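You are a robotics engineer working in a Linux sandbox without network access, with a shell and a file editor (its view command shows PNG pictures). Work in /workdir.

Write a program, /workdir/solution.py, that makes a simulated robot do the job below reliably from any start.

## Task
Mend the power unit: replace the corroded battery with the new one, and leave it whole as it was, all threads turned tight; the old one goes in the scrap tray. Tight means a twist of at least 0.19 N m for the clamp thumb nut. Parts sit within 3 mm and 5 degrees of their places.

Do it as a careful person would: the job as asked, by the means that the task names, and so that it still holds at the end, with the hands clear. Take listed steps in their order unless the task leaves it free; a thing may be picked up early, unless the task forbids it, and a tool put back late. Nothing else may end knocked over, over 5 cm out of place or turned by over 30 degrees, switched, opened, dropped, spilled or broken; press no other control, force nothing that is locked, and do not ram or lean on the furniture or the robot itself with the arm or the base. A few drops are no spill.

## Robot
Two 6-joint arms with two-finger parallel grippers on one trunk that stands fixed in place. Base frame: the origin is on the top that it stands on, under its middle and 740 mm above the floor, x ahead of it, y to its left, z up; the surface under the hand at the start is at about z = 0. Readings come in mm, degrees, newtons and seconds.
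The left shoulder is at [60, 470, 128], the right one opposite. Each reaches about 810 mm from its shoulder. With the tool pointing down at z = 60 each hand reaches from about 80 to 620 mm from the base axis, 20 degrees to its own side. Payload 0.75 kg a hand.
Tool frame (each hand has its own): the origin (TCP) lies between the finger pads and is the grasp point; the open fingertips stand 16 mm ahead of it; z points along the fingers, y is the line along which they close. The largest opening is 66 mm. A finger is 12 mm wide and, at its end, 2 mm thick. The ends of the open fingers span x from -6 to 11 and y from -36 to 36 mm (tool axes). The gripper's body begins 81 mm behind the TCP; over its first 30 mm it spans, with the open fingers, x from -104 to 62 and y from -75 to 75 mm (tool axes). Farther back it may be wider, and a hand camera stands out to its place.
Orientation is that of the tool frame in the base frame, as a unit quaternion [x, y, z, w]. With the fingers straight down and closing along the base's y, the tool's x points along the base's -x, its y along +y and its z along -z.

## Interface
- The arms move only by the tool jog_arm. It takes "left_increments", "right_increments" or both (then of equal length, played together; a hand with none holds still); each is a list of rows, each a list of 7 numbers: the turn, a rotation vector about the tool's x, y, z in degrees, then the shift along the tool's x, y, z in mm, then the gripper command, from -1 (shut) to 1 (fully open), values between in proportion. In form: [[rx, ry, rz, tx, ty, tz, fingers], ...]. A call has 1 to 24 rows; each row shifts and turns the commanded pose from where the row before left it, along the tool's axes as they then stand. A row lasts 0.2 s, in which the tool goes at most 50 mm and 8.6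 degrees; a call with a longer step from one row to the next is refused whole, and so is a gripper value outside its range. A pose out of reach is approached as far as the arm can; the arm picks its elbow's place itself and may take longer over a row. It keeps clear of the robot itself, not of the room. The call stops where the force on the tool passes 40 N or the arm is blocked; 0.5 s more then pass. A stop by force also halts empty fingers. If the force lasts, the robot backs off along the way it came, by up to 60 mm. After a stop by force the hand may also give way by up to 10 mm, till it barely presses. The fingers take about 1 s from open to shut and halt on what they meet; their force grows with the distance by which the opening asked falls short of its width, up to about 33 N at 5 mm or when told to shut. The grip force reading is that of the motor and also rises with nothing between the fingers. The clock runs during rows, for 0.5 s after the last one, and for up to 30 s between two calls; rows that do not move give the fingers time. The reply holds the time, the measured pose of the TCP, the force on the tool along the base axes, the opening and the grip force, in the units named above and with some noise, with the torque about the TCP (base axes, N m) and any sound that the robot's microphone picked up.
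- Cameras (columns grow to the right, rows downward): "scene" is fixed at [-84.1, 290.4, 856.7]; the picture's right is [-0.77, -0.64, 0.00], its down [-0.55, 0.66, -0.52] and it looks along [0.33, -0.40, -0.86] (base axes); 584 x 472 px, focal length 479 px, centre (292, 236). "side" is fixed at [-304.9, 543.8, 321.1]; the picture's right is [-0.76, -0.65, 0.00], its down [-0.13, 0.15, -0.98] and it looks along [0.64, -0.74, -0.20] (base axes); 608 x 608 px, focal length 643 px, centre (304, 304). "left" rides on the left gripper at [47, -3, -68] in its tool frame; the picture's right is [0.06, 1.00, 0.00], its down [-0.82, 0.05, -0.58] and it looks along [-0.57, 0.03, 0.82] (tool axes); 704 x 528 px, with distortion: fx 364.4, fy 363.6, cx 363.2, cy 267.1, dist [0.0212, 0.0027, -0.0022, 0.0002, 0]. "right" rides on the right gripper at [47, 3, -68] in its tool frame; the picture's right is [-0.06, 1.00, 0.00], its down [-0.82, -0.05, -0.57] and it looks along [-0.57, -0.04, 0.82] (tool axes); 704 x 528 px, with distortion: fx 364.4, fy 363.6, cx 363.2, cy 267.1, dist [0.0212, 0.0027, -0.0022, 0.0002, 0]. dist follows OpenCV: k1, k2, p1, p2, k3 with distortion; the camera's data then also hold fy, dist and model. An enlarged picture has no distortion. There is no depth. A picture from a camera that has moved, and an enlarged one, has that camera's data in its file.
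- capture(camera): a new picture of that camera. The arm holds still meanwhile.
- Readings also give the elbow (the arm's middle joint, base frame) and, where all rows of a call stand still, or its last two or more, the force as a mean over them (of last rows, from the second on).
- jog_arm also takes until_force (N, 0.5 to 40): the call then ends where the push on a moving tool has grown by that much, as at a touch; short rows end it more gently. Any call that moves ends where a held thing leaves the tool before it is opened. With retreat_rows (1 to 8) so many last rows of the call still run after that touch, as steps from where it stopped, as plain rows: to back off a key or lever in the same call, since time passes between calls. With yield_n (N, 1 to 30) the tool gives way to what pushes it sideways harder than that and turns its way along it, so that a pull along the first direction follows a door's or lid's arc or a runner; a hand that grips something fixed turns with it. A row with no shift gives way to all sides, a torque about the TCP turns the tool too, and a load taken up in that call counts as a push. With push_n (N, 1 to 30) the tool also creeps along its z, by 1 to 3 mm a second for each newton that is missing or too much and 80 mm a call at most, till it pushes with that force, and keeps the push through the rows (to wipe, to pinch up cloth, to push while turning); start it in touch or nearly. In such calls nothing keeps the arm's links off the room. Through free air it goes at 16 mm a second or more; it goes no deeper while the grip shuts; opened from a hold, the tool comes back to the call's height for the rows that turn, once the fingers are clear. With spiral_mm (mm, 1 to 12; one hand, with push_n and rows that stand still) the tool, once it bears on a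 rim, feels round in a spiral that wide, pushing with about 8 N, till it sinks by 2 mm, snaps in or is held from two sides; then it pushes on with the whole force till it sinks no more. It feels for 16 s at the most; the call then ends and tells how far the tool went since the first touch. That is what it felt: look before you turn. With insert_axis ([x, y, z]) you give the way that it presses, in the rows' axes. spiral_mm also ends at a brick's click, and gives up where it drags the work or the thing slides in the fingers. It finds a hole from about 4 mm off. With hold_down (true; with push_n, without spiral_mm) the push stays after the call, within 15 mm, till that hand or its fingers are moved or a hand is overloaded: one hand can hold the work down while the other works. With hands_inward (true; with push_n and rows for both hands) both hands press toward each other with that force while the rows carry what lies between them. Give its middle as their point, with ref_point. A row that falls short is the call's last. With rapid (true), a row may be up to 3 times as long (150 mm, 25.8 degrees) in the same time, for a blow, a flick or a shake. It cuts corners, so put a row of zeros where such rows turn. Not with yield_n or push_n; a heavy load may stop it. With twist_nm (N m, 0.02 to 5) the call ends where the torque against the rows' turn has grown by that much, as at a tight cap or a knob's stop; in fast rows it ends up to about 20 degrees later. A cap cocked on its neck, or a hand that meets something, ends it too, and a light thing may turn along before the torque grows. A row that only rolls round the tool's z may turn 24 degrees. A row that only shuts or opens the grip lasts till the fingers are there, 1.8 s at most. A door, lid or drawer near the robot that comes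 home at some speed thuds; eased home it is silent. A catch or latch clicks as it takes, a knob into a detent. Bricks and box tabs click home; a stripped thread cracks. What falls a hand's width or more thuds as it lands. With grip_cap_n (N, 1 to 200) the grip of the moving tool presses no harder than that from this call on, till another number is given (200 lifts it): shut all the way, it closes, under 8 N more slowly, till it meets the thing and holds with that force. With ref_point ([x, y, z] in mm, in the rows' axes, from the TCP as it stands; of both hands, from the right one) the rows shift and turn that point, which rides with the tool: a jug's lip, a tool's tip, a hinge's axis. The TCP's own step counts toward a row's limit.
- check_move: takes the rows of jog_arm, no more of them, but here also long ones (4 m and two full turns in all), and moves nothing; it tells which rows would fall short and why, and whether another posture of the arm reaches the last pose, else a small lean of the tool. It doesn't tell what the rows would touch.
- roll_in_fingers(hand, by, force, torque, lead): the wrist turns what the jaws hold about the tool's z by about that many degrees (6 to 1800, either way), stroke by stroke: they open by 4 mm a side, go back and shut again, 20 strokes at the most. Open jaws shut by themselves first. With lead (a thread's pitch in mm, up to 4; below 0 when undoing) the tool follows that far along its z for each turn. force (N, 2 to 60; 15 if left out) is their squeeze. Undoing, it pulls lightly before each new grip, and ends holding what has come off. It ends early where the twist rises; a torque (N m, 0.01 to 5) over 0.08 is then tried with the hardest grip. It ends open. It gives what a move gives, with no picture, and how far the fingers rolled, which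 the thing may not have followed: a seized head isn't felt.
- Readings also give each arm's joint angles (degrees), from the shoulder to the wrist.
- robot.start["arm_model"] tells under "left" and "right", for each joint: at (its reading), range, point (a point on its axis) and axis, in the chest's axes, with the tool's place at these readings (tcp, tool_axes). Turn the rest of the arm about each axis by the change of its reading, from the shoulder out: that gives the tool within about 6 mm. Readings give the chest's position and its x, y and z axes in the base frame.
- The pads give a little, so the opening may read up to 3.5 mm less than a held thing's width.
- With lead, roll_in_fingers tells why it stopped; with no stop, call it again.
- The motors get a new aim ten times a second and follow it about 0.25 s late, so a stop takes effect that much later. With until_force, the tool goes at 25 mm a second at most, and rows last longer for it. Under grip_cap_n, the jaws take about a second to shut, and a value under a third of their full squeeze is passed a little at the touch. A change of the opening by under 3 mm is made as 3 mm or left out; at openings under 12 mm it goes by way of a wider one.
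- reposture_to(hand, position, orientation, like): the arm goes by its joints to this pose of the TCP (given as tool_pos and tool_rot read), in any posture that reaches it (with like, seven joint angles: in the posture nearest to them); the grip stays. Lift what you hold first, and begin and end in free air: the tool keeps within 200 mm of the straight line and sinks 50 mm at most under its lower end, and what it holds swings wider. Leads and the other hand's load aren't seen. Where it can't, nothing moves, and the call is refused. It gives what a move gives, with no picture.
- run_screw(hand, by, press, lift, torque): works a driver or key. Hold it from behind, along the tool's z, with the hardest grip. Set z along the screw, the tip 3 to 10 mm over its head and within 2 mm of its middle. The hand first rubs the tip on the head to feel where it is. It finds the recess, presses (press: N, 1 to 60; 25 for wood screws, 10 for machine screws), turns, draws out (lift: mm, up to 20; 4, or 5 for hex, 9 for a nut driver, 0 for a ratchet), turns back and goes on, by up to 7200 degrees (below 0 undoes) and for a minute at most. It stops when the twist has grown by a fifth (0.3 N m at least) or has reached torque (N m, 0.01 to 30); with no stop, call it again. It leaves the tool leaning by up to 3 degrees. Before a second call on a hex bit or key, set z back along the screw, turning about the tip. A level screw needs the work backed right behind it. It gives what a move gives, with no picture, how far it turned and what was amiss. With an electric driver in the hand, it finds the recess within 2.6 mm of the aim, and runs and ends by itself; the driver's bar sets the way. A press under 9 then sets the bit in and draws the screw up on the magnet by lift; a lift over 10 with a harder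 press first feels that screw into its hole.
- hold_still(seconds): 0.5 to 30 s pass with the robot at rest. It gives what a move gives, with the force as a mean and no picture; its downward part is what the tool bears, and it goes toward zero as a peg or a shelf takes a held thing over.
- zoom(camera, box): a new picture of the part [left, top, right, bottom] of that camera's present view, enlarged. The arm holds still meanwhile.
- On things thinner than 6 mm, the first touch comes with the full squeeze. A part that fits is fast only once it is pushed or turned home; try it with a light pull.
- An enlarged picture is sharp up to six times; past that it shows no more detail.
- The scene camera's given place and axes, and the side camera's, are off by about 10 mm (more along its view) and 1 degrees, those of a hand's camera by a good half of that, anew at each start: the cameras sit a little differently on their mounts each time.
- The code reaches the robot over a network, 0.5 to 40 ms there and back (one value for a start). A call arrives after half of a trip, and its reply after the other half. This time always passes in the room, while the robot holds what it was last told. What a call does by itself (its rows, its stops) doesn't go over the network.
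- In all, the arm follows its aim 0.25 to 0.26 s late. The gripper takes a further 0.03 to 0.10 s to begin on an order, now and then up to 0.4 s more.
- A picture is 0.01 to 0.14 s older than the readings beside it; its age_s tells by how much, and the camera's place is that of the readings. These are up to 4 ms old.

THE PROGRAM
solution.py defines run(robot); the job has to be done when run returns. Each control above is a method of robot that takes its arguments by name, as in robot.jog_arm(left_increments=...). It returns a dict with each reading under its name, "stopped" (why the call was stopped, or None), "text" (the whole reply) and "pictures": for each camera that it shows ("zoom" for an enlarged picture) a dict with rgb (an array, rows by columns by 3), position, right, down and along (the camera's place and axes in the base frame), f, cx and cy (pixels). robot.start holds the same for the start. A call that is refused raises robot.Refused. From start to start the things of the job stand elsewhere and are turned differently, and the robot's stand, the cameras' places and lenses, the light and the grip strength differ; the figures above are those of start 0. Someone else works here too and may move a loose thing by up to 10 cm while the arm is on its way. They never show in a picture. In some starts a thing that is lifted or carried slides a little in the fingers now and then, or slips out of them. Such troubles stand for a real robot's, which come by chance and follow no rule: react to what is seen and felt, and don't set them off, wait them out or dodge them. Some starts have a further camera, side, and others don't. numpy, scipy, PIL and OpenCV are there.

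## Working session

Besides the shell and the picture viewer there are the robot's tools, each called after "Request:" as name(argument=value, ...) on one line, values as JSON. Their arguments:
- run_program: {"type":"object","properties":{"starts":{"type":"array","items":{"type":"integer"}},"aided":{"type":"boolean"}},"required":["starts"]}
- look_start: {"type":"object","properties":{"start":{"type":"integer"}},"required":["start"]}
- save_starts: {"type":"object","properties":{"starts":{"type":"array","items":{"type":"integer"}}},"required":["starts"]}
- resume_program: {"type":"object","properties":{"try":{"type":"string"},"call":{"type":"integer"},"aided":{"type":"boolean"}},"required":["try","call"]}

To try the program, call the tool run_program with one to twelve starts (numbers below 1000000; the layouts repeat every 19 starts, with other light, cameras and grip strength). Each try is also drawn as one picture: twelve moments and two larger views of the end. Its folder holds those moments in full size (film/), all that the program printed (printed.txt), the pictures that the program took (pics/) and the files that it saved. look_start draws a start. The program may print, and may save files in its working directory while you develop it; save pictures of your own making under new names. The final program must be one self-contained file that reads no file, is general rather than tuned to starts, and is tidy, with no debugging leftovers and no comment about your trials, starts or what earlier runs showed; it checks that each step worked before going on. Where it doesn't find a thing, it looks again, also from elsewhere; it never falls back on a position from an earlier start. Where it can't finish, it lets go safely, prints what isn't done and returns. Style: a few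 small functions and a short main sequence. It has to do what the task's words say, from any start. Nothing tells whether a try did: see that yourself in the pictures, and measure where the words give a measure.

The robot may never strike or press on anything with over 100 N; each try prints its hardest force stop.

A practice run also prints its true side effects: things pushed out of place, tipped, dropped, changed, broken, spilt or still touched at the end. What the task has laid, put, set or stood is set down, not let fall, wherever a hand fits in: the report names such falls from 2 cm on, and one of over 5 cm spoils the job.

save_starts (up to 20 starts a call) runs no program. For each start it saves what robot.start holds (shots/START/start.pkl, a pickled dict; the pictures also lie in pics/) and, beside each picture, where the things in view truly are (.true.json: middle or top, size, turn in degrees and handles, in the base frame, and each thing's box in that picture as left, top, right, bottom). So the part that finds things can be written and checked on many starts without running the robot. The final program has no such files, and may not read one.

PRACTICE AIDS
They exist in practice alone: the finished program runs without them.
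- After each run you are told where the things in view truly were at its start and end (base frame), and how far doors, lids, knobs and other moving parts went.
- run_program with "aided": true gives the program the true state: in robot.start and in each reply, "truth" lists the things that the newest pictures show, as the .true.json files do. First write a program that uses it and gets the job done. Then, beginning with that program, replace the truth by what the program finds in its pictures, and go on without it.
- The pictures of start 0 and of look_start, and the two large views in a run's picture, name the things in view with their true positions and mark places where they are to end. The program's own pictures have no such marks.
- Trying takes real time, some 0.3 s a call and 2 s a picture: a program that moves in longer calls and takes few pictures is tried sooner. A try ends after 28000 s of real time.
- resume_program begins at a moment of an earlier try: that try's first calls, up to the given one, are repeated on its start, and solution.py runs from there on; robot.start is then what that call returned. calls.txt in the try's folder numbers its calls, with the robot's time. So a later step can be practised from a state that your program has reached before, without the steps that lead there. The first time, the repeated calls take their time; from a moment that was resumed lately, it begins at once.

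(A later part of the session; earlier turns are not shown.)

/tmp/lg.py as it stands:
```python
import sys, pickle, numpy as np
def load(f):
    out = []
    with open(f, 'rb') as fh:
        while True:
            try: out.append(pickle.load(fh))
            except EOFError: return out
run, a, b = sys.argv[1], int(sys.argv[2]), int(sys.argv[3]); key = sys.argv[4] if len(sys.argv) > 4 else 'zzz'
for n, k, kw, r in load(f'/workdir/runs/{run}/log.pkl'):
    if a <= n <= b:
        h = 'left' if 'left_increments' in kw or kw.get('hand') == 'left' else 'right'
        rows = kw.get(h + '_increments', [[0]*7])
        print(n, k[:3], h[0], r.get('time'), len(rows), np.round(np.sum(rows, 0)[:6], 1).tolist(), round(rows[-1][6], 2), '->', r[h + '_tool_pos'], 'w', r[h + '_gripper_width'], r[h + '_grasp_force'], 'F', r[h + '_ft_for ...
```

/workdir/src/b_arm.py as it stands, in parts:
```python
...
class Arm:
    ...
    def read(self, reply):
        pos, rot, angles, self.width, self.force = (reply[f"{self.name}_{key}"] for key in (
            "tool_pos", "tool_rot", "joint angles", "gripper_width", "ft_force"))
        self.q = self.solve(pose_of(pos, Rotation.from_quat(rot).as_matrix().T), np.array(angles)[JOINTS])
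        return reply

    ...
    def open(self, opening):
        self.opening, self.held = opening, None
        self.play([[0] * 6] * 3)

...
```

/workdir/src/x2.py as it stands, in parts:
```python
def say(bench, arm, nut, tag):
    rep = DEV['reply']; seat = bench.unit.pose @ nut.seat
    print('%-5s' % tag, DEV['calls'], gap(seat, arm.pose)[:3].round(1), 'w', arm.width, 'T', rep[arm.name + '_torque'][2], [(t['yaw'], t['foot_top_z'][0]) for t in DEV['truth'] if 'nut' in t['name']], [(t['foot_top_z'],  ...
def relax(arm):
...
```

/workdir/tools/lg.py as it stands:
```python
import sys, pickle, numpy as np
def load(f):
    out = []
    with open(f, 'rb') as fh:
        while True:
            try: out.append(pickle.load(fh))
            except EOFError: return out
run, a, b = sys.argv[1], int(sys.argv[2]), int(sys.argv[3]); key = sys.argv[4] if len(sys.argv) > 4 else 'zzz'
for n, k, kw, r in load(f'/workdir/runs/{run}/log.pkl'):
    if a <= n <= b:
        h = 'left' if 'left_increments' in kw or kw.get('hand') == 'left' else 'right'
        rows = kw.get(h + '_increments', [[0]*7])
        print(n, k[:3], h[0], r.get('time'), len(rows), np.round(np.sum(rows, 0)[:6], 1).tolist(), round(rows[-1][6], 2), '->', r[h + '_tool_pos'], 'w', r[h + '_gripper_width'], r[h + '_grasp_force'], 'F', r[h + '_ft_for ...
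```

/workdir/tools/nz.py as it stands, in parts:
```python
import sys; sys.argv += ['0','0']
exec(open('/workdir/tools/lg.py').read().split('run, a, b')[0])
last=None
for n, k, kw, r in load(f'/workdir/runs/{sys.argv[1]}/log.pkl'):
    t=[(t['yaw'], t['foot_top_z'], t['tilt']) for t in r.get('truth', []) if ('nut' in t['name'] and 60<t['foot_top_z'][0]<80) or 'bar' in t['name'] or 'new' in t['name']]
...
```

```bash
cd /workdir; cat > /tmp/nz3.py <<'EOF'
import sys; sys.argv += ['0','0']
exec(open('/workdir/tools/lg.py').read().split('run, a, b')[0])
out=[]
for n, k, kw, r in load(f'/workdir/runs/{sys.argv[1]}/log.pkl'):
    t=[int(t['yaw']) for t in r.get('truth', []) if ('nut' in t['name'] and 60<t['foot_top_z'][0]<80)]
    h = 'left' if 'left_increments' in kw or kw.get('hand') == 'left' else 'right'
    rows = kw.get(h + '_increments', [[0]*7]); turn=np.sum(rows, 0)[2]
    if r[h+'_gripper_width']<25: out.append(f"{turn:+.0f}:{t}:{r[h+'_torque'][2]:.2f}/{r[h+'_gripper_width']}".replace(' ',''))
    elif out and out[-1]!='\n|': out.append('\n|')
print(' '.join(out))
EOF
cp /tmp/nz3.py tools/nz3.py; for r in 031 035 038; do echo "== $r"; python3 tools/nz3.py ${r}_start0; done; echo == 032; python3 tools/nz3.py 032_start0
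```

```text
== 031
+5:[-97,72]:0.06/23.7 +5:[-97,67]:0.02/23.7 +5:[-97,62]:0.00/23.7 +5:[-97,57]:0.01/23.7 +5:[-97,52]:0.03/23.7 +5:[-97,47]:0.01/23.7 +5:[-97,42]:0.06/23.7 +5:[-97,37]:0.10/23.7 +5:[-97,32]:0.10/23.7 +5:[-97,28]:0.15/23.7 +5:[-97,23]:0.15/23.7 +5:[-97,18]:0.11/23.7 +5:[-97,13]:0.16/23.7 +5:[-97,8]:0.19/23.7 +5:[-97,3]:0.19/23.7 +5:[-97,-2]:0.22/23.7 +5:[-97,-7]:0.21/23.7 +5:[-97,-12]:0.21/23.7 +5:[-97,-16]:0.24/23.7 +5:[-97,-21]:0.25/23.7 +5:[-97,-26]:0.26/23.7 +5:[-97,-31]:0.09/24.1 +5:[-96,-33]:0.07/23.7 +5:[-96,-33]:0.01/23.7 +5:[-96,-33]:0.04/22.9 +5:[-96,-37]:0.05/22.9 +5:[-96,-42]:0.07/22.9 +5:[-96,-47]:0.01/22.9 +5:[-96,-52]:0.09/22.9 
| +0:[-96,-52]:-0.05/22.9 +3:[-96,-52]:0.29/22.9 +3:[-96,-52]:0.33/22.9 +3:[-96,-52]:0.51/22.9 
| +0:[-96,-52]:0.03/22.9 +3:[-96,-52]:0.50/22.9 +3:[-96,-52]:0.43/23.3 +3:[-96,-52]:0.45/23.7 +3:[-96,-52]:0.50/23.7 +3:[-96,-52]:0.44/23.7 +3:[-96,-52]:0.24/23.3 +3:[-96,-52]:0.23/23.3 
| +0:[-96,-52]:-0.06/23.7 +3:[-96,-52]:0.36/23.7 +3:[-96,-52]:0.36/23.7 +3:[-96,-52]:0.25/23.7 +3:[-96,-52]:0.21/23.7 +3:[-96,-52]:0.13/23.7 +3:[-96,-52]:0.14/23.7 +3:[-96,-52]:0.06/22.9 +3:[-96,-52]:0.18/22.9 +3:[-96,-52]:0.32/22.9 +3:[-96,-52]:0.41/22.9 +3:[-96,-52]:0.53/22.9 
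| +0:[-96,-52]:0.07/23.7 -3:[-96,-52]:-0.27/23.7 -3:[-96,-52]:-0.26/23.7 -3:[-96,-52]:-0.19/23.7 -3:[-96,-52]:-0.18/23.7 -3:[-96,-52]:-0.14/23.3 -3:[-96,-52]:-0.07/22.9 -3:[-96,-52]:-0.19/22.9 -3:[-96,-52]:-0.33/22.9 -3:[-96,-52]:-0.54/22.9 -3:[-96,-52]:-0.52/22.9 -3:[-96,-52]:-0.52/23.3 -3:[-96,-52]:-0.50/23.7 -3:[-96,-51]:-0.53/23.7 -3:[-96,-51]:-0.50/23.7 -3:[-96,-51]:-0.35/23.3 -3:[-96,-51]:-0.31/22.9
== 035
+0:[121]:-0.04/23.3 +10:[112]:0.05/23.3 +10:[102]:0.03/23.3 +10:[93]:0.04/23.3 +10:[83]:0.06/23.3 +10:[73]:0.09/23.3 +10:[64]:0.06/23.3 +10:[54]:0.03/23.3 +10:[45]:0.05/22.9 +10:[35]:0.07/22.9 +10:[26]:0.10/22.9 +10:[16]:0.10/22.9 +10:[6]:0.09/22.9 +10:[-3]:0.06/22.9 +10:[-13]:0.08/22.9 +10:[-23]:0.04/22.9 +10:[-33]:0.04/22.9 +10:[-42]:0.06/22.9 +10:[-52]:0.04/22.9 +10:[-62]:0.03/22.9 +10:[-72]:0.05/22.9 +10:[-82]:0.03/22.9 +10:[-92]:0.03/22.9 +10:[-102]:0.04/22.9 +10:[-112]:-0.04/22.9 +10:[-122]:0.06/22.9 +10:[-132]:0.05/22.9 +10:[-142]:0.03/22.9 +10:[-152]:0.04/22.9 +10:[-162]:0.07/22.9 +10:[-172]:0.03/22.9 +10:[178]:0.11/22.9 +10:[169]:0.10/22.9 +10:[159]:0.11/22.9 
| +0:[159]:-0.02/22.9 +10:[151]:0.06/22.9 +10:[142]:0.11/22.9 +10:[133]:0.15/22.9 +10:[124]:0.15/22.9 +10:[113]:0.10/22.9 +10:[104]:0.17/22.9 +10:[95]:0.19/22.9 +10:[85]:0.15/22.9 +10:[74]:0.09/22.9 +10:[66]:0.25/22.9 +10:[56]:0.28/22.9 +10:[46]:0.19/22.9 +10:[36]:0.11/22.9 +10:[28]:0.35/22.9 +10:[18]:0.31/22.9 +10:[8]:0.20/22.9 +10:[-2]:0.29/22.9 +10:[-9]:0.45/22.9 +10:[-16]:0.43/23.3 +10:[-26]:0.34/23.3 +10:[-37]:0.29/23.3 +10:[-40]:0.37/23.7 +10:[-41]:0.13/22.9 +10:[-41]:0.28/22.6 
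| +0:[-41]:0.02/23.7 -5:[-37]:-0.11/23.7 -5:[-34]:-0.35/23.7 -5:[-33]:-0.27/23.7 -5:[-31]:-0.26/23.7 -5:[-31]:-0.18/23.7 -5:[-31]:-0.09/23.3 -5:[-30]:-0.22/22.9 -5:[-29]:-0.33/22.9 -5:[-24]:-0.40/22.9 -5:[-19]:-0.35/22.9 -5:[-14]:-0.22/22.9 -5:[-8]:-0.17/22.9 -5:[-3]:-0.10/22.9 -5:[1]:-0.24/22.9 -5:[6]:-0.26/22.9
== 038
+0:[-96,-52]:-0.02/23.7 +5:[-96,-52]:0.13/23.7 +5:[-96,-52]:0.13/23.3 +5:[-96,-52]:0.17/22.9 +5:[-96,-52]:0.41/22.9 +5:[-101,-52]:0.36/22.9 +5:[-106,-52]:0.40/22.9 +5:[-110,-52]:0.43/22.9 +5:[-115,-52]:0.48/22.9 
| +0:[-115,-52]:0.08/22.9 -4:[-115,-52]:-0.20/22.9 -4:[-115,-52]:-0.29/22.9 -4:[-115,-52]:-0.35/22.9 -4:[-111,-52]:-0.38/22.9 -4:[-107,-52]:-0.36/22.9 -4:[-103,-52]:-0.35/22.9 -4:[-99,-52]:-0.33/22.9 -4:[-95,-52]:-0.33/22.9 -4:[-91,-52]:-0.36/22.9 -4:[-88,-52]:-0.33/22.9 -4:[-83,-52]:-0.25/22.9 -4:[-80,-52]:-0.32/22.9 -4:[-75,-52]:-0.31/22.9 -4:[-72,-52]:-0.29/22.9 -4:[-68,-52]:-0.29/22.9 -4:[-63,-52]:-0.24/22.9 -4:[-60,-52]:-0.30/22.9 
| +0:[-60,-52]:0.03/22.9 +4:[-60,-52]:0.27/22.9 +4:[-63,-52]:0.31/22.9 +4:[-67,-52]:0.33/22.9 +4:[-71,-52]:0.34/22.9 +4:[-75,-52]:0.33/22.9 +4:[-78,-52]:0.36/22.9 +4:[-82,-52]:0.36/22.9 +4:[-86,-52]:0.31/22.9 +4:[-90,-52]:0.34/22.9 +4:[-93,-52]:0.34/22.9 +4:[-97,-52]:0.38/22.9 +4:[-101,-52]:0.34/22.9 +4:[-105,-52]:0.38/22.9 +4:[-109,-52]:0.40/22.9 +4:[-112,-52]:0.45/22.9 +4:[-116,-52]:0.46/22.9 +4:[-119,-52]:0.43/22.9 +4:[-122,-52]:0.49/22.9 +4:[-123,-52]:0.46/23.3 +4:[-123,-52]:0.38/23.7 +4:[-123,-52]:0.33/23.3 
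| +0:[-123,-52]:-0.06/22.9 +4:[-123,-52]:0.39/22.9 +4:[-123,-52]:0.51/22.9 +4:[-123,-52]:0.39/23.3 +4:[-123,-52]:0.42/23.7 +4:[-123,-52]:0.37/23.7 
| +0:[-123,-52]:0.06/22.9 -4:[-123,-52]:-0.21/22.9 -4:[-123,-52]:-0.35/22.9 -4:[-123,-52]:-0.45/22.9 -4:[-123,-49]:-0.09/23.3 -4:[-123,-45]:-0.10/23.3 -4:[-123,-41]:-0.11/22.9 -4:[-123,-37]:-0.13/22.9 -4:[-123,-32]:-0.11/22.9 -4:[-123,-29]:-0.09/22.9 -4:[-123,-24]:-0.10/22.9 -4:[-123,-22]:-0.29/22.9 -4:[-123,-21]:-0.49/23.3 -4:[-123,-21]:-0.51/23.7 -4:[-123,-18]:-0.09/23.7 -4:[-124,-14]:-0.08/23.7 -4:[-124,-11]:-0.15/23.7 -4:[-124,-11]:-0.21/23.3 
| +0:[-124,-11]:-0.03/23.7 +4:[-124,-11]:0.20/23.7 +4:[-124,-11]:0.17/23.7 +4:[-124,-11]:0.06/22.9 +4:[-124,-11]:0.15/22.9 +4:[-124,-11]:0.35/22.9 +4:[-124,-11]:0.47/22.9 +4:[-124,-11]:0.48/23.3 +4:[-124,-11]:0.39/23.7 +4:[-124,-11]:0.44/23.7 +4:[-124,-11]:0.28/23.3
== 032
+0:[-90,-90]:-0.08/23.3 -2:[-90,-90]:-0.22/23.3 -2:[-90,-90]:-0.21/22.9 -2:[-90,-90]:-0.26/22.9 -2:[-90,-90]:-0.19/22.9 -2:[-90,-90]:-0.22/22.9 -2:[-90,-90]:-0.29/22.9 -2:[-90,-90]:-0.33/22.9 -6:[-90,-86]:-0.35/22.9 -10:[-90,-75]:-0.26/22.9 -10:[-90,-65]:-0.18/22.9 -10:[-90,-55]:-0.13/22.9 -10:[-90,-45]:-0.06/22.9 -10:[-90,-34]:-0.06/22.9 -10:[-90,-25]:-0.03/22.9 -10:[-90,-15]:-0.06/22.9 -10:[-90,-5]:-0.08/22.9 -10:[-90,5]:0.00/22.9 -10:[-90,15]:0.00/22.9 -10:[-90,26]:0.03/22.9 -10:[-90,35]:-0.03/22.9 -10:[-90,46]:-0.04/22.9 
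| +0:[-90,46]:-0.01/23.7 +10:[-90,37]:0.03/23.7 +10:[-90,26]:0.05/23.7 +10:[-90,17]:0.11/23.7 +10:[-90,7]:0.06/23.7 +10:[-90,-3]:0.03/23.7 +10:[-90,-13]:0.08/23.7 +10:[-90,-23]:0.03/23.7 +10:[-90,-34]:0.04/23.7 +5:[-90,-39]:0.01/23.7 +5:[-90,-44]:0.01/23.7 +5:[-90,-48]:0.07/23.7 +5:[-90,-53]:0.12/23.7 +5:[-90,-58]:0.15/23.7 +5:[-90,-63]:0.21/23.7 +5:[-90,-68]:0.28/23.7 +5:[-90,-72]:0.28/23.7 +5:[-90,-74]:0.10/23.3 +5:[-90,-75]:0.22/22.9 +5:[-90,-78]:0.25/22.9 +5:[-90,-82]:0.34/22.9 +5:[-90,-86]:0.37/22.9 +5:[-90,-90]:0.35/22.9 +5:[-90,-90]:0.50/22.9 +5:[-90,-90]:0.50/23.3 +5:[-90,-90]:0.32/23.7 +5:[-90,-90]:0.14/22.9 +5:[-90,-90]:0.25/22.6 +5:[-90,-90]:0.20/22.6 +5:[-90,-90]:0.10/22.2 
| +0:[-90,-90]:-0.01/23.7 -2:[-90,-90]:-0.24/23.7 -2:[-90,-90]:-0.19/23.7 -2:[-90,-90]:-0.16/23.3 -2:[-90,-90]:-0.09/22.9 -2:[-90,-90]:-0.19/22.9 -2:[-90,-90]:-0.28/22.9 -2:[-90,-90]:-0.33/22.9 -6:[-90,-85]:-0.35/22.9 -10:[-90,-75]:-0.24/22.9 -10:[-90,-64]:-0.08/22.9 -10:[-90,-54]:-0.06/22.9 -10:[-90,-44]:-0.07/22.9 -10:[-90,-34]:-0.04/22.9 -10:[-90,-24]:-0.03/22.9 -10:[-90,-14]:0.00/22.9 -10:[-90,-4]:-0.03/22.9 -10:[-90,6]:-0.02/22.9
```

```bash
cd /workdir; cat src/a_base.py
```

```text
"""Replace the battery of the power unit. Lengths are in mm, angles in degrees.

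Each hand camera matches solid models of the things to the edges in its picture. A few such
views of the unit calibrate the arms; a fresh view precedes every grasp and every fitting.
"""
import itertools

import cv2
import numpy as np
from numpy.linalg import inv, norm
from scipy.optimize import least_squares
from scipy.spatial import ConvexHull
from scipy.spatial.transform import Rotation


class Trouble(Exception):
    """A step did not work out."""


# ---------------------------------------------------------------- geometry

def pose(shift=(0, 0, 0), turn=(0, 0, 0)):
    T = np.eye(4)
    T[:3, :3] = cv2.Rodrigues(np.radians(np.array(turn, float)))[0]
    T[:3, 3] = shift
    return T


def pose_of(origin, axes):
    return pose(origin, Rotation.from_matrix(np.transpose(axes)).as_rotvec(degrees=True))


def down(point, yaw):
    """The tool at a point, fingers down."""
    return pose(point, (0, 0, yaw)) @ pose(turn=(0, 180, 0))


def raised(T, height):
    return pose((0, 0, height)) @ T


def gap(A, B):
    """The shift and the turn that take pose A to pose B."""
    turn = Rotation.from_matrix(B[:3, :3] @ A[:3, :3].T).as_rotvec(degrees=True)
    return np.r_[B[:3, 3] - A[:3, 3], turn]


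def apply(T, points):
    return np.asarray(points, float) @ T[:3, :3].T + T[:3, 3]


def grid(*axes):
    return np.stack(np.meshgrid(*axes, indexing="ij"), -1).reshape(-1, len(axes)).astype(float)


class Solid:
    """A coloured convex body. One that is not 'matched' only hides others."""

    def __init__(self, corners, colour, matched=True):
        self.corners, self.colour, self.matched = np.array(corners, float), colour, matched
        hull = ConvexHull(self.corners)
        faces = hull.equations
        self.planes = faces[np.unique(faces.round(5), axis=0, return_index=True)[1]]
        edges = np.array([(i, j, *np.delete(hull.simplices[i], k))
                          for i, near in enumerate(hull.neighbors) for k, j in enumerate(near)
                          if j > i and faces[i, :3] @ faces[j, :3] < 0.99999])
        self.edge_faces, self.edges = faces[edges[:, :2]], self.corners[edges[:, 2:]]

    def heights(self, points):
        return points @ self.planes[:, :3].T + self.planes[:, 3]

    def hit(self, eye, rays):
        slope = rays @ self.planes[:, :3].T
        reach = -self.heights(eye) / np.where(abs(slope) < 1e-9, 1e-9, slope)
        enter = np.where(slope <= -1e-9, reach, 0).max(1)
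        leave = np.where(slope > -1e-9, reach, np.inf).min(1)
        return np.where(enter < leave, enter, np.inf)


def box(x, y, z, colour, bevel=0, matched=True):
    corners = grid(x, y, z)
    if bevel:
        inward = np.sign(corners.mean(0) - corners) * bevel
        corners = np.vstack([corners + inward * axes for axes in 1 - np.eye(3)])
    return Solid(corners, colour, matched)


def drum(y, radius, z, colour):
    angles = np.arange(12) * np.pi / 6
    corners = [(radius * np.cos(a), y + radius * np.sin(a), h) for a in angles for h in z]
    return Solid(corners, colour, matched=False)


def walls(x, y, z, thick, colour):
    return [box((x[0], x[0] + thick), y, z, colour), box((x[1] - thick, x[1]), y, z, colour),
            box(x, (y[0], y[0] + thick), z, colour), box(x, (y[1] - thick, y[1]), z, colour)]


def cast(bodies, eye, rays):
    """How far each ray goes till it meets one of the bodies, and the colour there."""
    depth, colour = np.full(len(rays), np.inf), np.tile(np.array(TABLE, float), (len(rays), 1))
    for solids, T in bodies:
        own_eye, own_rays = apply(inv(T), eye), rays @ T[:3, :3]
        for solid in solids:
            reach = solid.hit(own_eye, own_rays)
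            colour[reach < depth] = solid.colour
            depth = np.minimum(reach, depth)
    return depth, colour


# ---------------------------------------------------------------- the things

TABLE, CREAM, BLACK, DARK = (120, 122, 120), (205, 195, 170), (40, 38, 36), (58, 56, 54)
GREY, STEEL, RED, BLUE = (112, 104, 90), (150, 150, 150), (160, 35, 30), (30, 80, 160)
YELLOW, GREEN, BOARD, LIME = (220, 165, 30), (38, 100, 55), (18, 72, 42), (60, 140, 70)
STUDS = (-68, 68)

UNIT = [box((-47, 103), (-100, 160), (0, 6.3), CREAM),
        *walls((-47, 103), (-100, 160), (0, 22.7), 2.8, CREAM)[1:],
        *walls((-26.15, 26.15), (-53.15, 53.15), (6.3, 18.1), 3.8, BLACK),
        box((63.9, 98.3), (-84.7, 75.1), (6.3, 9.7), BOARD),
        box((91, 98.5), (-67, 62), (9.7, 20), LIME, matched=False),
        box((-26, -7.6), (112.2, 148), (6.3, 20), LIME),
        box((27.2, 88.5), (104.7, 149.9), (6.3, 39.4), DARK),
        box((43, 72.9), (100.3, 154), (6.3, 45.2), YELLOW, bevel=4.8),
        box((30.3, 47.7), (27.1, 44.7), (6.3, 58.4), BLACK),
        box((30.3, 47.7), (-44.7, -27.1), (6.3, 58.4), RED),
        *[box((35, 43), (y - 4, y + 4), (58.4, 64.8), YELLOW, matched=False) for y in (-36, 36)],
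        *[drum(y, 3, (6.3, 77), STEEL) for y in STUDS]]
TRAY = [box((-60, 60), (-85, 85), (0, 4), RED), *walls((-60, 60), (-85, 85), (0, 30), 3, RED)]
CONNECTOR = [box((-18.6, 18.6), (-45.8, 45.8), (0, 10), YELLOW),
             box((-7, 7), (-20, 20), (10, 26), YELLOW),
             box((-1, 4), (-36, -30), (10, 10.1), RED, matched=False),
             box((3, 6), (31, 39), (10, 10.1), BLACK, matched=False)]
BAR = [box((-8.85, 8.85), (-81.85, 81.85), (0, 10), BLUE)]
NUT = [drum(0, 12, (0, 12), STEEL)]


def battery(colour):
    return [box((-21.35, 21.35), (-48.35, 48.35), (0, 52), colour),
            box((10, 21), (-45, -27), (52, 52.2), RED), box((10, 21), (27, 45), (52, 52.2), BLACK),
            *[box((12, 19), (y - 3.5, y + 3.5), (52, 55), STEEL, matched=False) for y in (-36, 36)]]


def gripper(opening):
    """The fingers, their carriers and the camera, in the tool frame."""
    solids = [box((30, 70), (-25, 25), (-100, -58), BLACK, matched=False)]
    for side in (1, -1):
        def section(x, y, z):
            return grid(x, side * (opening / 2 + np.array(y)), [z])
        tip, knuckle = section((-2, 8), (0, 1.6), 16), section((-14.6, 18), (3, 16.8), -24)
        root = [*section((-15, 20), (2, 30), -24), *section((-25, 36), (3, 45), -55)]
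        solids += [Solid([*tip, *knuckle], BLACK), Solid(root, BLACK, matched=False)]
    return solids


class Thing:
    """Its frame stands on the middle of its foot, with y along its length."""

    def __init__(self, name, solids, grip=0, width=0, seat=(0, 0, 0), entry=0):
        self.name, self.solids = name, solids
        self.grip = grip            # height of the TCP when it is held
        self.width = width          # across the fingers
        self.seat = pose(seat)      # its place in the unit
        self.entry = entry          # height over the seat at which it first meets the unit
        self.carrier, self.place = None, None

    @property
    def pose(self):
        return self.carrier.pose @ self.place if self.carrier else self.place

    def put(self, T, carrier=None):
        """Note where it is, and whether the unit or an arm carries it."""
        self.carrier, self.place = carrier, inv(carrier.pose) @ T if carrier else T


# ---------------------------------------------------------------- seeing

def camera_pose(data):
    return pose_of(data["position"], [data["right"], data["down"], data["along"]])


class Picture:
    """A camera's picture; 'fingers' are the bodies that always stand in its way."""

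    def __init__(self, data, place=None, fingers=()):
        self.image = cv2.GaussianBlur(data["rgb"].astype(np.float32), (0, 0), 0.7)
        self.place, self.fingers = camera_pose(data) if place is None else place, list(fingers)
        self.focal = np.array([data["f"], data.get("fy", data["f"])])
        self.centre = np.array([data["cx"], data["cy"]]) - 0.5
        self.dist = np.array(data.get("dist", np.zeros(5)), float)

    def pixels(self, T, points):
        seen = apply(inv(self.place) @ T, points)
        xy = seen[..., :2] / np.maximum(seen[..., 2:], 1e-3)
        r2 = np.minimum((xy * xy).sum(-1, keepdims=True), 4)
        k1, k2, p1, p2, _ = self.dist
        scale = 1 + k1 * r2 + k2 * r2 * r2 + 2 * (xy @ (p2, p1))[..., None]
        return (xy * scale + r2 * (p2, p1)) * self.focal + self.centre

    def trace(self, bodies, pixels):
        flat = ((pixels - self.centre) / self.focal).reshape(-1, 1, 2)
        xy = cv2.undistortPoints(flat, np.eye(3), self.dist)[:, 0]
        rays = np.c_[xy, np.ones(len(xy))] @ self.place[:3, :3].T
        return cast([*bodies, *self.fingers], self.place[:3, 3], rays)

    def shows(self, pixels):
        return ((pixels > 4) & (pixels < np.array(self.image.shape[1::-1]) - 5)).all(-1)

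    def clear(self):
        """An image that is 1 where no finger is in the way and 0 elsewhere."""
        rows, columns = self.image.shape[:2]
        pixels = grid(np.arange(2, rows, 4), np.arange(2, columns, 4))[:, ::-1]
        free = np.isinf(self.trace([], pixels)[0]).reshape(len(range(2, rows, 4)), -1)
        return cv2.resize(cv2.erode(free.astype(np.float32), None), (columns, rows))


def sample(image, pixels):
    return cv2.remap(image, pixels.astype(np.float32), None, cv2.INTER_LINEAR)


def shades(rgb):
    """Hue and, with less weight, brightness; other light only adds a constant to them."""
    mix = np.array([[1, -1, 0], [0.5, 0.5, -1], [0.15, 0.15, 0.15]], np.float32)
    return np.log(np.float32(rgb) + 12) @ mix.T


def marks(bodies, eye, count, margin=14):
    """Points that the eye sees on a thing and on the table around it, with their colours."""
    corners = np.vstack([apply(T, solid.corners) for solids, T in bodies for solid in solids])
    shadow = (eye + (corners - eye) * eye[2] / np.maximum(eye[2] - corners[:, 2:], 50))[:, :2]
    low, size = shadow.min(0) - margin, np.ptp(shadow, axis=0) + 2 * margin
    counts = np.ceil(size * np.sqrt(count / size.prod()))
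    rays = grid(*[a + s * (np.arange(n) + 0.5) / n for a, s, n in zip(low, size, counts)], [0]) - eye
    depth, colour = cast(bodies, eye, rays)
    return eye + np.minimum(depth, 1)[:, None] * rays, colour


def spot(picture, bodies, middle, span):
    """A thing's rough pose on the table, within a span around a point, and how well it fits."""
    image, clear = shades(picture.image), picture.clear()
    neutral = (clear > 0.95) & (norm(image[..., :2], axis=-1) < 0.4)
    image = cv2.GaussianBlur(np.dstack([image - np.median(image[neutral], axis=0), clear]), (0, 0), 1.5)
    best, around = pose((*middle, 0)), np.arange(0, 360, 15)
    for turns, reach, step, count in ((around[::2], span, 14, 70), (around, (42, 42), 7, 200),
                                      (grid(range(-12, 13, 3), (0, 180)).sum(1), (9, 9), 3, 900)):
        shifts, results = grid(*[np.arange(-r, r + 1, step) for r in reach], [0]), []
        for T in (best @ pose(turn=(0, 0, yaw)) for yaw in turns):
            points, colours = marks(bodies, apply(inv(T), picture.place[:3, 3]), count)
            found = sample(image, picture.pixels(pose(), apply(T, points) + shifts[:, None]))
            shown = found[..., 3:] > 0.95
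            a, b = shown * found[..., :3], shown * (shades(colours) - shades(TABLE))
            energy = np.maximum((a * a + b * b).sum((1, 2)), 1.2 * (b * b).sum((1, 2)).max() + 1e-3)
            score = 2 * (a * b).sum((1, 2)) / energy * np.minimum(1, shown.mean((1, 2)) / 0.6)
            results.append((score.max(), pose(shifts[score.argmax()]) @ T))
        score, best = max(results, key=lambda result: result[0])
    return best, score


def outline(picture, bodies, T, others, spacing):
    """Points on the visible outlines: in the model, in the picture, the normals, the colour steps."""
    eye, rows = apply(inv(T), picture.place[:3, 3]), []
    for solid in (solid for solid in bodies[0][0] if solid.matched):
        facing = solid.edge_faces @ (*eye, 1) > 0
        for a, b in solid.edges[facing[:, 0] != facing[:, 1]]:
            count = round(norm(b - a) * picture.focal[0] / norm((a + b) / 2 - eye) / spacing) or 1
            rows += [(a + (b - a) * (k + 0.5) / count, b - a, solid.corners.mean(0), solid.colour)
                     for k in range(count)]
    points, along, inside, colour = np.transpose(rows, (1, 0, 2))
    pixels = picture.pixels(T, points)
    normal = (picture.pixels(T, points + 0.001 * along) - pixels)[:, ::-1] * (1, -1)
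    inward = picture.pixels(T, points + 0.01 * (inside - points)) - pixels
    normal *= (-np.sign((inward * normal).sum(1)) / (norm(normal, axis=1) + 1e-12))[:, None]
    depth = apply(inv(picture.place) @ T, points)[:, 2]
    scene = [(solids, T @ place) for solids, place in bodies] + others
    (behind, beside), (before, own) = (picture.trace(scene, pixels + s * normal) for s in (1.5, -1.5))
    step = colour - beside
    keep = (picture.shows(pixels) & (own == colour).all(1) & (behind > depth - 3)
            & (abs(before - depth) < 25) & (norm(step, axis=1) > 25))
    if keep.sum() < 25:
        raise Trouble("too little of the thing is in view")
    return points[keep], pixels[keep], normal[keep], step[keep]


def nudged(T, change, pivot):
    return T @ pose((0, 0, pivot)) @ pose(change[:3], change[3:]) @ pose((0, 0, -pivot))


def pixel_rates(picture, T, points, pivot):
    """How the points move in the picture with each of the six ways to change the pose."""
    now = picture.pixels(T, points)
    return np.array([picture.pixels(nudged(T, e / 100, pivot), points) - now for e in np.eye(6)]) * 100


def search_edges(picture, bodies, T, others, doubt, pivot):
    """Try many poses about T, from coarse to fine, for the one whose outline lies on edges."""
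    points, pixels, normal, step = outline(picture, bodies, T, others, 7)
    rates = pixel_rates(picture, T, points, pivot) * doubt[:, None, None]
    ways, effect, _ = np.linalg.svd((rates * normal).sum(-1) / np.sqrt(len(points)), False)
    size = norm(step, axis=1, keepdims=True)
    step = (step / size / (size + 30)).astype(np.float32)
    rng = np.random.default_rng(0)
    tries, blur = rng.normal(0, 1.3, (3000, 6)), max(effect[0] / 3, 2)
    while True:
        image, at = cv2.GaussianBlur(picture.image, (0, 0), 0.6 * blur), np.tensordot(tries, rates, 1)
        inner, outer = (np.clip(pixels + at + s * normal, 0, np.array(image.shape[1::-1]) - 1)
                        for s in (-blur, blur))
        rise = np.einsum("tpc,pc->tp", sample(image, inner) - sample(image, outer), step)
        tries = tries[np.argsort(0.003 * (tries ** 2).sum(1) - np.tanh(2 * rise).mean(1))[:40]]
        if blur <= 1.5:
            return nudged(T, tries[0] * doubt, pivot)
        spread = rng.normal(size=(1500, 6)) * np.minimum(0.5 * blur / (effect + 1e-6), 0.5)
        tries, blur = np.vstack([tries, rng.choice(tries, 1500) + spread @ ways.T]), 0.72 * blur


def nearest_edges(picture, pixels, normal, step, reach):
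    """How far along each normal the expected colour step lies, and whether there is one."""
    offsets = np.arange(-reach - 2, reach + 3)
    profile = sample(picture.image, pixels[:, None] + offsets[:, None] * normal[:, None])
    rise = np.einsum("poc,pc->po", profile[:, :-2] - profile[:, 2:], step / norm(step, axis=1)[:, None])
    before, here, after, offsets = rise[:, :-2], rise[:, 1:-1], rise[:, 2:], offsets[2:-2]
    merit = (here >= before) * (here >= after) * (here > 5) * np.sqrt(abs(here))
    best = np.arange(len(pixels)), (merit * np.exp(-0.5 * (offsets / reach) ** 2)).argmax(1)
    fraction = 0.5 * (before - after) / np.minimum(before - 2 * here + after, -1e-6)
    return offsets[best[1]] + np.clip(fraction[best], -0.5, 0.5), merit[best] > 0


def fit_edges(picture, bodies, guess, others, doubt, pivot):
    """The pose that lays the outline on the picture's edges, and the share of it that fits."""
    doubt = np.array(doubt, float)
    T = search_edges(picture, bodies, guess, others, doubt, pivot)
    for reach in (5, 4, 3, 2):
        points, pixels, normal, step = outline(picture, bodies, T, others, 5)
        miss, found = nearest_edges(picture, pixels, normal, step, reach)
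        rates = (pixel_rates(picture, T, points, pivot) * normal).sum(-1)
        moved = gap(pose(), pose((0, 0, -pivot)) @ inv(guess) @ T @ pose((0, 0, pivot)))
        change = np.zeros(6)
        for scale in reach / np.array([2, 3, 4, 5, 5]):
            weight = 0.1 * found / (scale + (miss - change @ rates) ** 2 / scale) ** 2
            change = np.linalg.solve(rates * weight @ rates.T + np.diag(doubt ** -2),
                                     rates @ (weight * miss) - moved / doubt ** 2)
        T = nudged(T, change, pivot)
    return T, np.mean(found & (abs(miss - change @ rates) < 1))


def fit_rings(picture, guess, span, scale=4):
    """A nut's pose from the circles of its hole and its rim, and how clearly they show."""
    def plane(half):
        steps = np.arange(-half * scale, half * scale + 1) / scale
        return grid(steps, steps, [12]).reshape(len(steps), len(steps), 3)

    points, ring = plane(span + 13), plane(13) @ (1, 1j, 0)
    pixels = picture.pixels(guess, points)
    image = cv2.GaussianBlur(np.log(sample(picture.image, pixels).mean(-1) + 20), (0, 0), 1)
    slope = (np.gradient(image, axis=0) + 1j * np.gradient(image, axis=1)) * scale
    slope *= sample(picture.clear(), pixels) > 0.95
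    lines = slope ** 2 / (abs(slope) ** 2 + 0.05 ** 2)
    score = 1
    for field, order, radius, width in ((lines, 2, 3.3, 0.4), (lines, 2, 11, 0.7)):
        band = np.exp(-0.5 * ((abs(ring) - radius) / width) ** 2)
        kernel = band / band.sum() * np.exp(1j * order * np.angle(ring))
        match = sum(cv2.matchTemplate(part(field).astype(np.float32), part(kernel).astype(np.float32),
                                      cv2.TM_CCORR) for part in (np.real, np.imag))
        score = score * np.sqrt(np.maximum(match, 0))
    best = np.array(np.unravel_index(score.argmax(), score.shape)) / scale - span
    return guess @ pose((*best, 0)), score.max()
```

```bash
cd /workdir; cat src/b_arm.py
```

```text
# ---------------------------------------------------------------- the arms

JOINTS = [0, 1, 3, 4, 5, 6]                             # the model's third joint is fixed
PLAY = np.array([0.09, 0.85, 0.23, 0.1, 0.17, 0.08])    # friction leaves each joint this far behind
FINE = np.array([0.04, 0.15, 0.05, 0.05, 0.05, 0.1])    # smaller steps are not worth making
SHOULDER = np.eye(6)[1]
SAG = np.array([0, -0.6, 0, 0, 0, 0])                   # the aim that makes up for the arm's weight
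WRIST, STRETCH, REACH = 200, 590, 568                   # wrist to TCP; shoulder to wrist; to work
OVER_ALL = 95                                           # clears everything on the unit


class Arm:
    """Poses are true ones: the joint readings 'q' with the calibrated 'offset' added."""

    def __init__(self, robot, name):
        self.robot, self.name = robot, name
        model, chest = robot.start["arm_model"][name], np.array(robot.start["chest position"])
        self.points, self.axes, self.zero, self.limits = (
            np.array(model[key])[JOINTS] for key in ("point", "axis", "at", "range"))
        self.points += chest
        self.shoulder, self.home = self.points[1], pose_of(chest + model["tcp"], model["tool_axes"])
        self.sense = np.sign(self.axes[5] @ self.home[:3, 2])
        self.offset, self.opening, self.held, self.views = np.zeros(6), 66, None, []
        self.read(robot.start)
        self.aim = self.q
        self.given_mount = inv(self.pose) @ camera_pose(robot.start["pictures"][name])
        self.mount = self.rough_mount = self.given_mount

    def chain(self, q):
        """The tool's pose at these joint angles, and its rates of change with them."""
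        T, axes, points = pose(), [], []
        for point, axis, angle in zip(self.points, self.axes, q - self.zero):
            axes.append(T[:3, :3] @ axis)
            points.append(apply(T, point))
            turn = pose(turn=axis * angle)
            turn[:3, 3] = point - apply(turn, point)
            T = T @ turn
        T = T @ self.home
        return T, np.hstack([np.radians(np.cross(axes, T[:3, 3] - points)), axes]).T

    def solve(self, goal, q):
        for _ in range(40):
            T, rates = self.chain(q)
            step = np.linalg.lstsq(rates, gap(T, goal), rcond=None)[0]
            q = q + step / max(1, abs(step).max() / 15)
            if abs(step).max() < 0.01:
                break
        return (q + 180) % 360 - 180

    def joints_for(self, goal):
        """The readings at a pose; the tool leans outward if it can't get there otherwise."""
        outward = goal[:3, 3] - self.shoulder
        lean, T = pose(turn=np.cross(outward, (0, 0, 1)) / norm(outward[:2])), goal.copy()
        for _ in range(60):
            if norm(outward - WRIST * T[:3, 2]) > STRETCH:
                T[:3, :3] = lean[:3, :3] @ T[:3, :3]
        q = self.solve(T, self.q + self.offset) - self.offset
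        return np.clip(q, self.limits[:, 0] + 2, self.limits[:, 1] - 2)

    def distance(self, T):
        return norm(T[:2, 3] - self.shoulder[:2])

    @property
    def pose(self):
        return self.chain(self.q + self.offset)[0]

    def read(self, reply):
        pos, rot, angles, self.width, self.force = (reply[f"{self.name}_{key}"] for key in (
            "tool_pos", "tool_rot", "joint angles", "gripper_width", "ft_force"))
        self.q = self.solve(pose_of(pos, Rotation.from_quat(rot).as_matrix().T), np.array(angles)[JOINTS])
        return reply

    def picture(self):
        data = self.robot.capture(camera=self.name)["pictures"][self.name]
        self.q = self.solve(camera_pose(data) @ inv(self.given_mount), self.q)
        return Picture(data, self.pose @ self.mount, [(gripper(self.width)[1:], self.pose)])

    def jog(self, aims, **options):
        """Lead the joints' aim through these angles."""
        at, rows = self.chain(self.aim + SAG)[0], []
        for goal in (self.chain(aim + SAG)[0] for aim in aims):
            step = gap(pose(), inv(at) @ goal)
            for left in range(int(max(norm(step[:3]) / 45, norm(step[3:]) / 8)) + 1, 0, -1):
                step = gap(pose(), inv(at) @ goal) / left
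                shift, turn = step[:3].round(1), step[3:].round(2)
                rows.append([*turn.tolist(), *shift.tolist()])
                at = at @ pose(shift, turn)
        self.aim = aims[-1]
        return self.play(rows, **options)

    def play(self, rows, **options):
        rows, heard = [[*row, float(self.opening / 33 - 1)] for row in rows], ""
        for first in range(0, len(rows), 24):
            reply = self.read(self.robot.jog_arm(**{self.name + "_increments": rows[first:first + 24]},
                                                 **options))
            heard += reply["text"]
            if reply["stopped"]:
                self.aim = self.q - SAG
                raise Trouble(reply["stopped"])
        return heard

    def forget_push(self):
        self.aim = self.q + np.clip(self.aim - self.q, -PLAY, PLAY)

    def move(self, goal, step=30, touching=False):
        """Go in a straight line, each joint aimed ahead by as much as friction holds it back."""
        start, way = self.pose[:3, 3], self.joints_for(goal) - self.q
        ahead = np.where(abs(way) > FINE, np.sign(way) * PLAY, np.clip(self.aim - self.q, -PLAY, PLAY))
        count, aims = int(max(norm(goal[:3, 3] - start) / step, abs(way).max() / 7)) + 1, []
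        for part in np.arange(1, count + 1) / count:
            T = self.chain(self.q + self.offset + part * way)[0]
            T[:3, 3] = start + part * (goal[:3, 3] - start)
            aims.append(self.joints_for(T) + ahead)
        heard = self.jog(aims)
        if not touching:
            self.forget_push()
        return heard

    def settle(self, goal, within=0.5):
        """Move and correct, till the tool is within so many mm sideways and as many degrees."""
        for _ in range(12):
            self.move(goal, step=10)
            if norm(gap(self.pose, goal) * (1, 1, 0.25, 0.7, 0.7, 1.2)) < within:
                break

    def hover(self, goal, height):
        """The pose above a goal from which the shoulder alone leads down to it."""
        return self.chain(self.joints_for(goal) + self.offset - SHOULDER * np.degrees(height / self.distance(goal)))[0]

    def dip(self, depth, force):
        """Sink by the shoulder alone, which keeps the tool best on its line; whether it touched."""
        level, free = self.pose[2, 3] - depth, self.force[2]
        aim = self.aim + SHOULDER * (self.q + 0.7 * PLAY - self.aim)
        for step in np.arange(0.2, 5, 0.2):
            self.jog([aim + SHOULDER * step])
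            print("      dip", gap(pose(), self.pose)[:3], self.force)
            if self.force[2] > free + force or self.pose[2, 3] < level:
                break
        return self.pose[2, 3] > level

    def feel_around(self):
        """Press down and search in a spiral for the way in."""
        reply = self.read(self.robot.jog_arm(**{self.name + "_increments": [[0] * 6 + [-1]] * 3},
                                             push_n=8, spiral_mm=3))
        self.aim = self.q - SAG
        self.forget_push()

    def travel(self, goal):
        """Go up, across and down, so that the fingers and what they hold clear the unit."""
        level = OVER_ALL + (self.held.grip if self.held else 16)
        if norm(gap(self.pose, goal)[[0, 1, 5]]) > 15:
            if self.pose[2, 3] < level - 5:
                self.move(raised(self.pose, level - self.pose[2, 3]), step=20)
            if goal[2, 3] < level:
                self.move(raised(goal, level - goal[2, 3]))
        self.move(goal, step=20 if goal[2, 3] < level else 30)

    def lower(self, goal, force):
        """Sink toward a pose and on past it, till something pushes back with this force."""
        heard, free = "", min(self.force[2], 0)
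        for height in np.arange(self.pose[2, 3] - goal[2, 3] - 2, -12 - force, -2):
            heard += self.move(raised(goal, height), step=1.5, touching=True)
            if self.force[2] > free + force:
                return heard
        raise Trouble("nothing was felt under the tool")

    def twist(self, angle, **options):
        """Roll the wrist alone to this angle, counted clockwise from its middle."""
        turn = angle - self.sense * self.aim[5]
        count = int(abs(turn) / 22) + 1
        step = round(float(turn) / count, 2)
        self.aim = self.aim + (0, 0, 0, 0, 0, self.sense * step * count)
        self.play([[0, 0, step, 0, 0, 0]] * count, **options)

    def gives(self):
        """Whether what the fingers hold follows a light pull."""
        start, aim = self.pose, self.aim
        for height in range(2, 16, 2):
            self.move(raised(start, height), touching=True)
            print("      pull", height, gap(start, self.pose)[:3], self.force)
            if self.force[2] < -10:
                break
            if self.pose[2, 3] > start[2, 3] + 4:
                return True
        self.jog([aim])
        return False

    def open(self, opening):
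        self.opening, self.held = opening, None
        self.play([[0] * 6] * 3)

    def rest(self):
        goal = down((260, self.shoulder[1], 250), 0)
        if norm(gap(self.pose, goal)) > 40:
            self.travel(goal)


def calibrate(arms, unit):
    """Find the joint offsets and camera mounts under which all views agree on the unit's pose."""
    def misfit(x):
        unit.put(pose((*x[:2], 0), (0, 0, x[2])))
        errors = []
        for arm, own in zip(arms, x[3:].reshape(-1, 12)):
            arm.offset, arm.mount = own[:6], pose(own[6:9], own[9:]) @ arm.rough_mount
            errors += [own / (4, 2, 2, 4, 4, 4, 3, 1, 1, 0.7, 0.7, 0.3)]
            errors += [gap(arm.chain(q + arm.offset)[0] @ arm.mount @ seen, unit.pose)
                       / (0.7, 0.7, 0.7, 0.25, 0.25, 0.25) for q, seen in arm.views]
        return np.concatenate(errors)

    start = np.r_[gap(pose(), unit.pose)[[0, 1, 5]], np.zeros(12 * len(arms))]
    plain = least_squares(misfit, start, max_nfev=15).x
    misfit(least_squares(misfit, plain, loss="soft_l1", max_nfev=15).x)


def mount_camera(arm):
    """Find where the hand's camera sits, from the outline of the fingers in its picture."""
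    picture = Picture(arm.robot.capture(camera=arm.name)["pictures"][arm.name], arm.mount)
    doubt, fingers = (6, 4, 7, 0.4, 0.4, 0.4), [(gripper(arm.width)[1:], pose())]
    tool, share = fit_edges(picture, fingers, pose(), [], doubt, 0)
    arm.mount = arm.rough_mount = inv(tool) @ arm.mount
```

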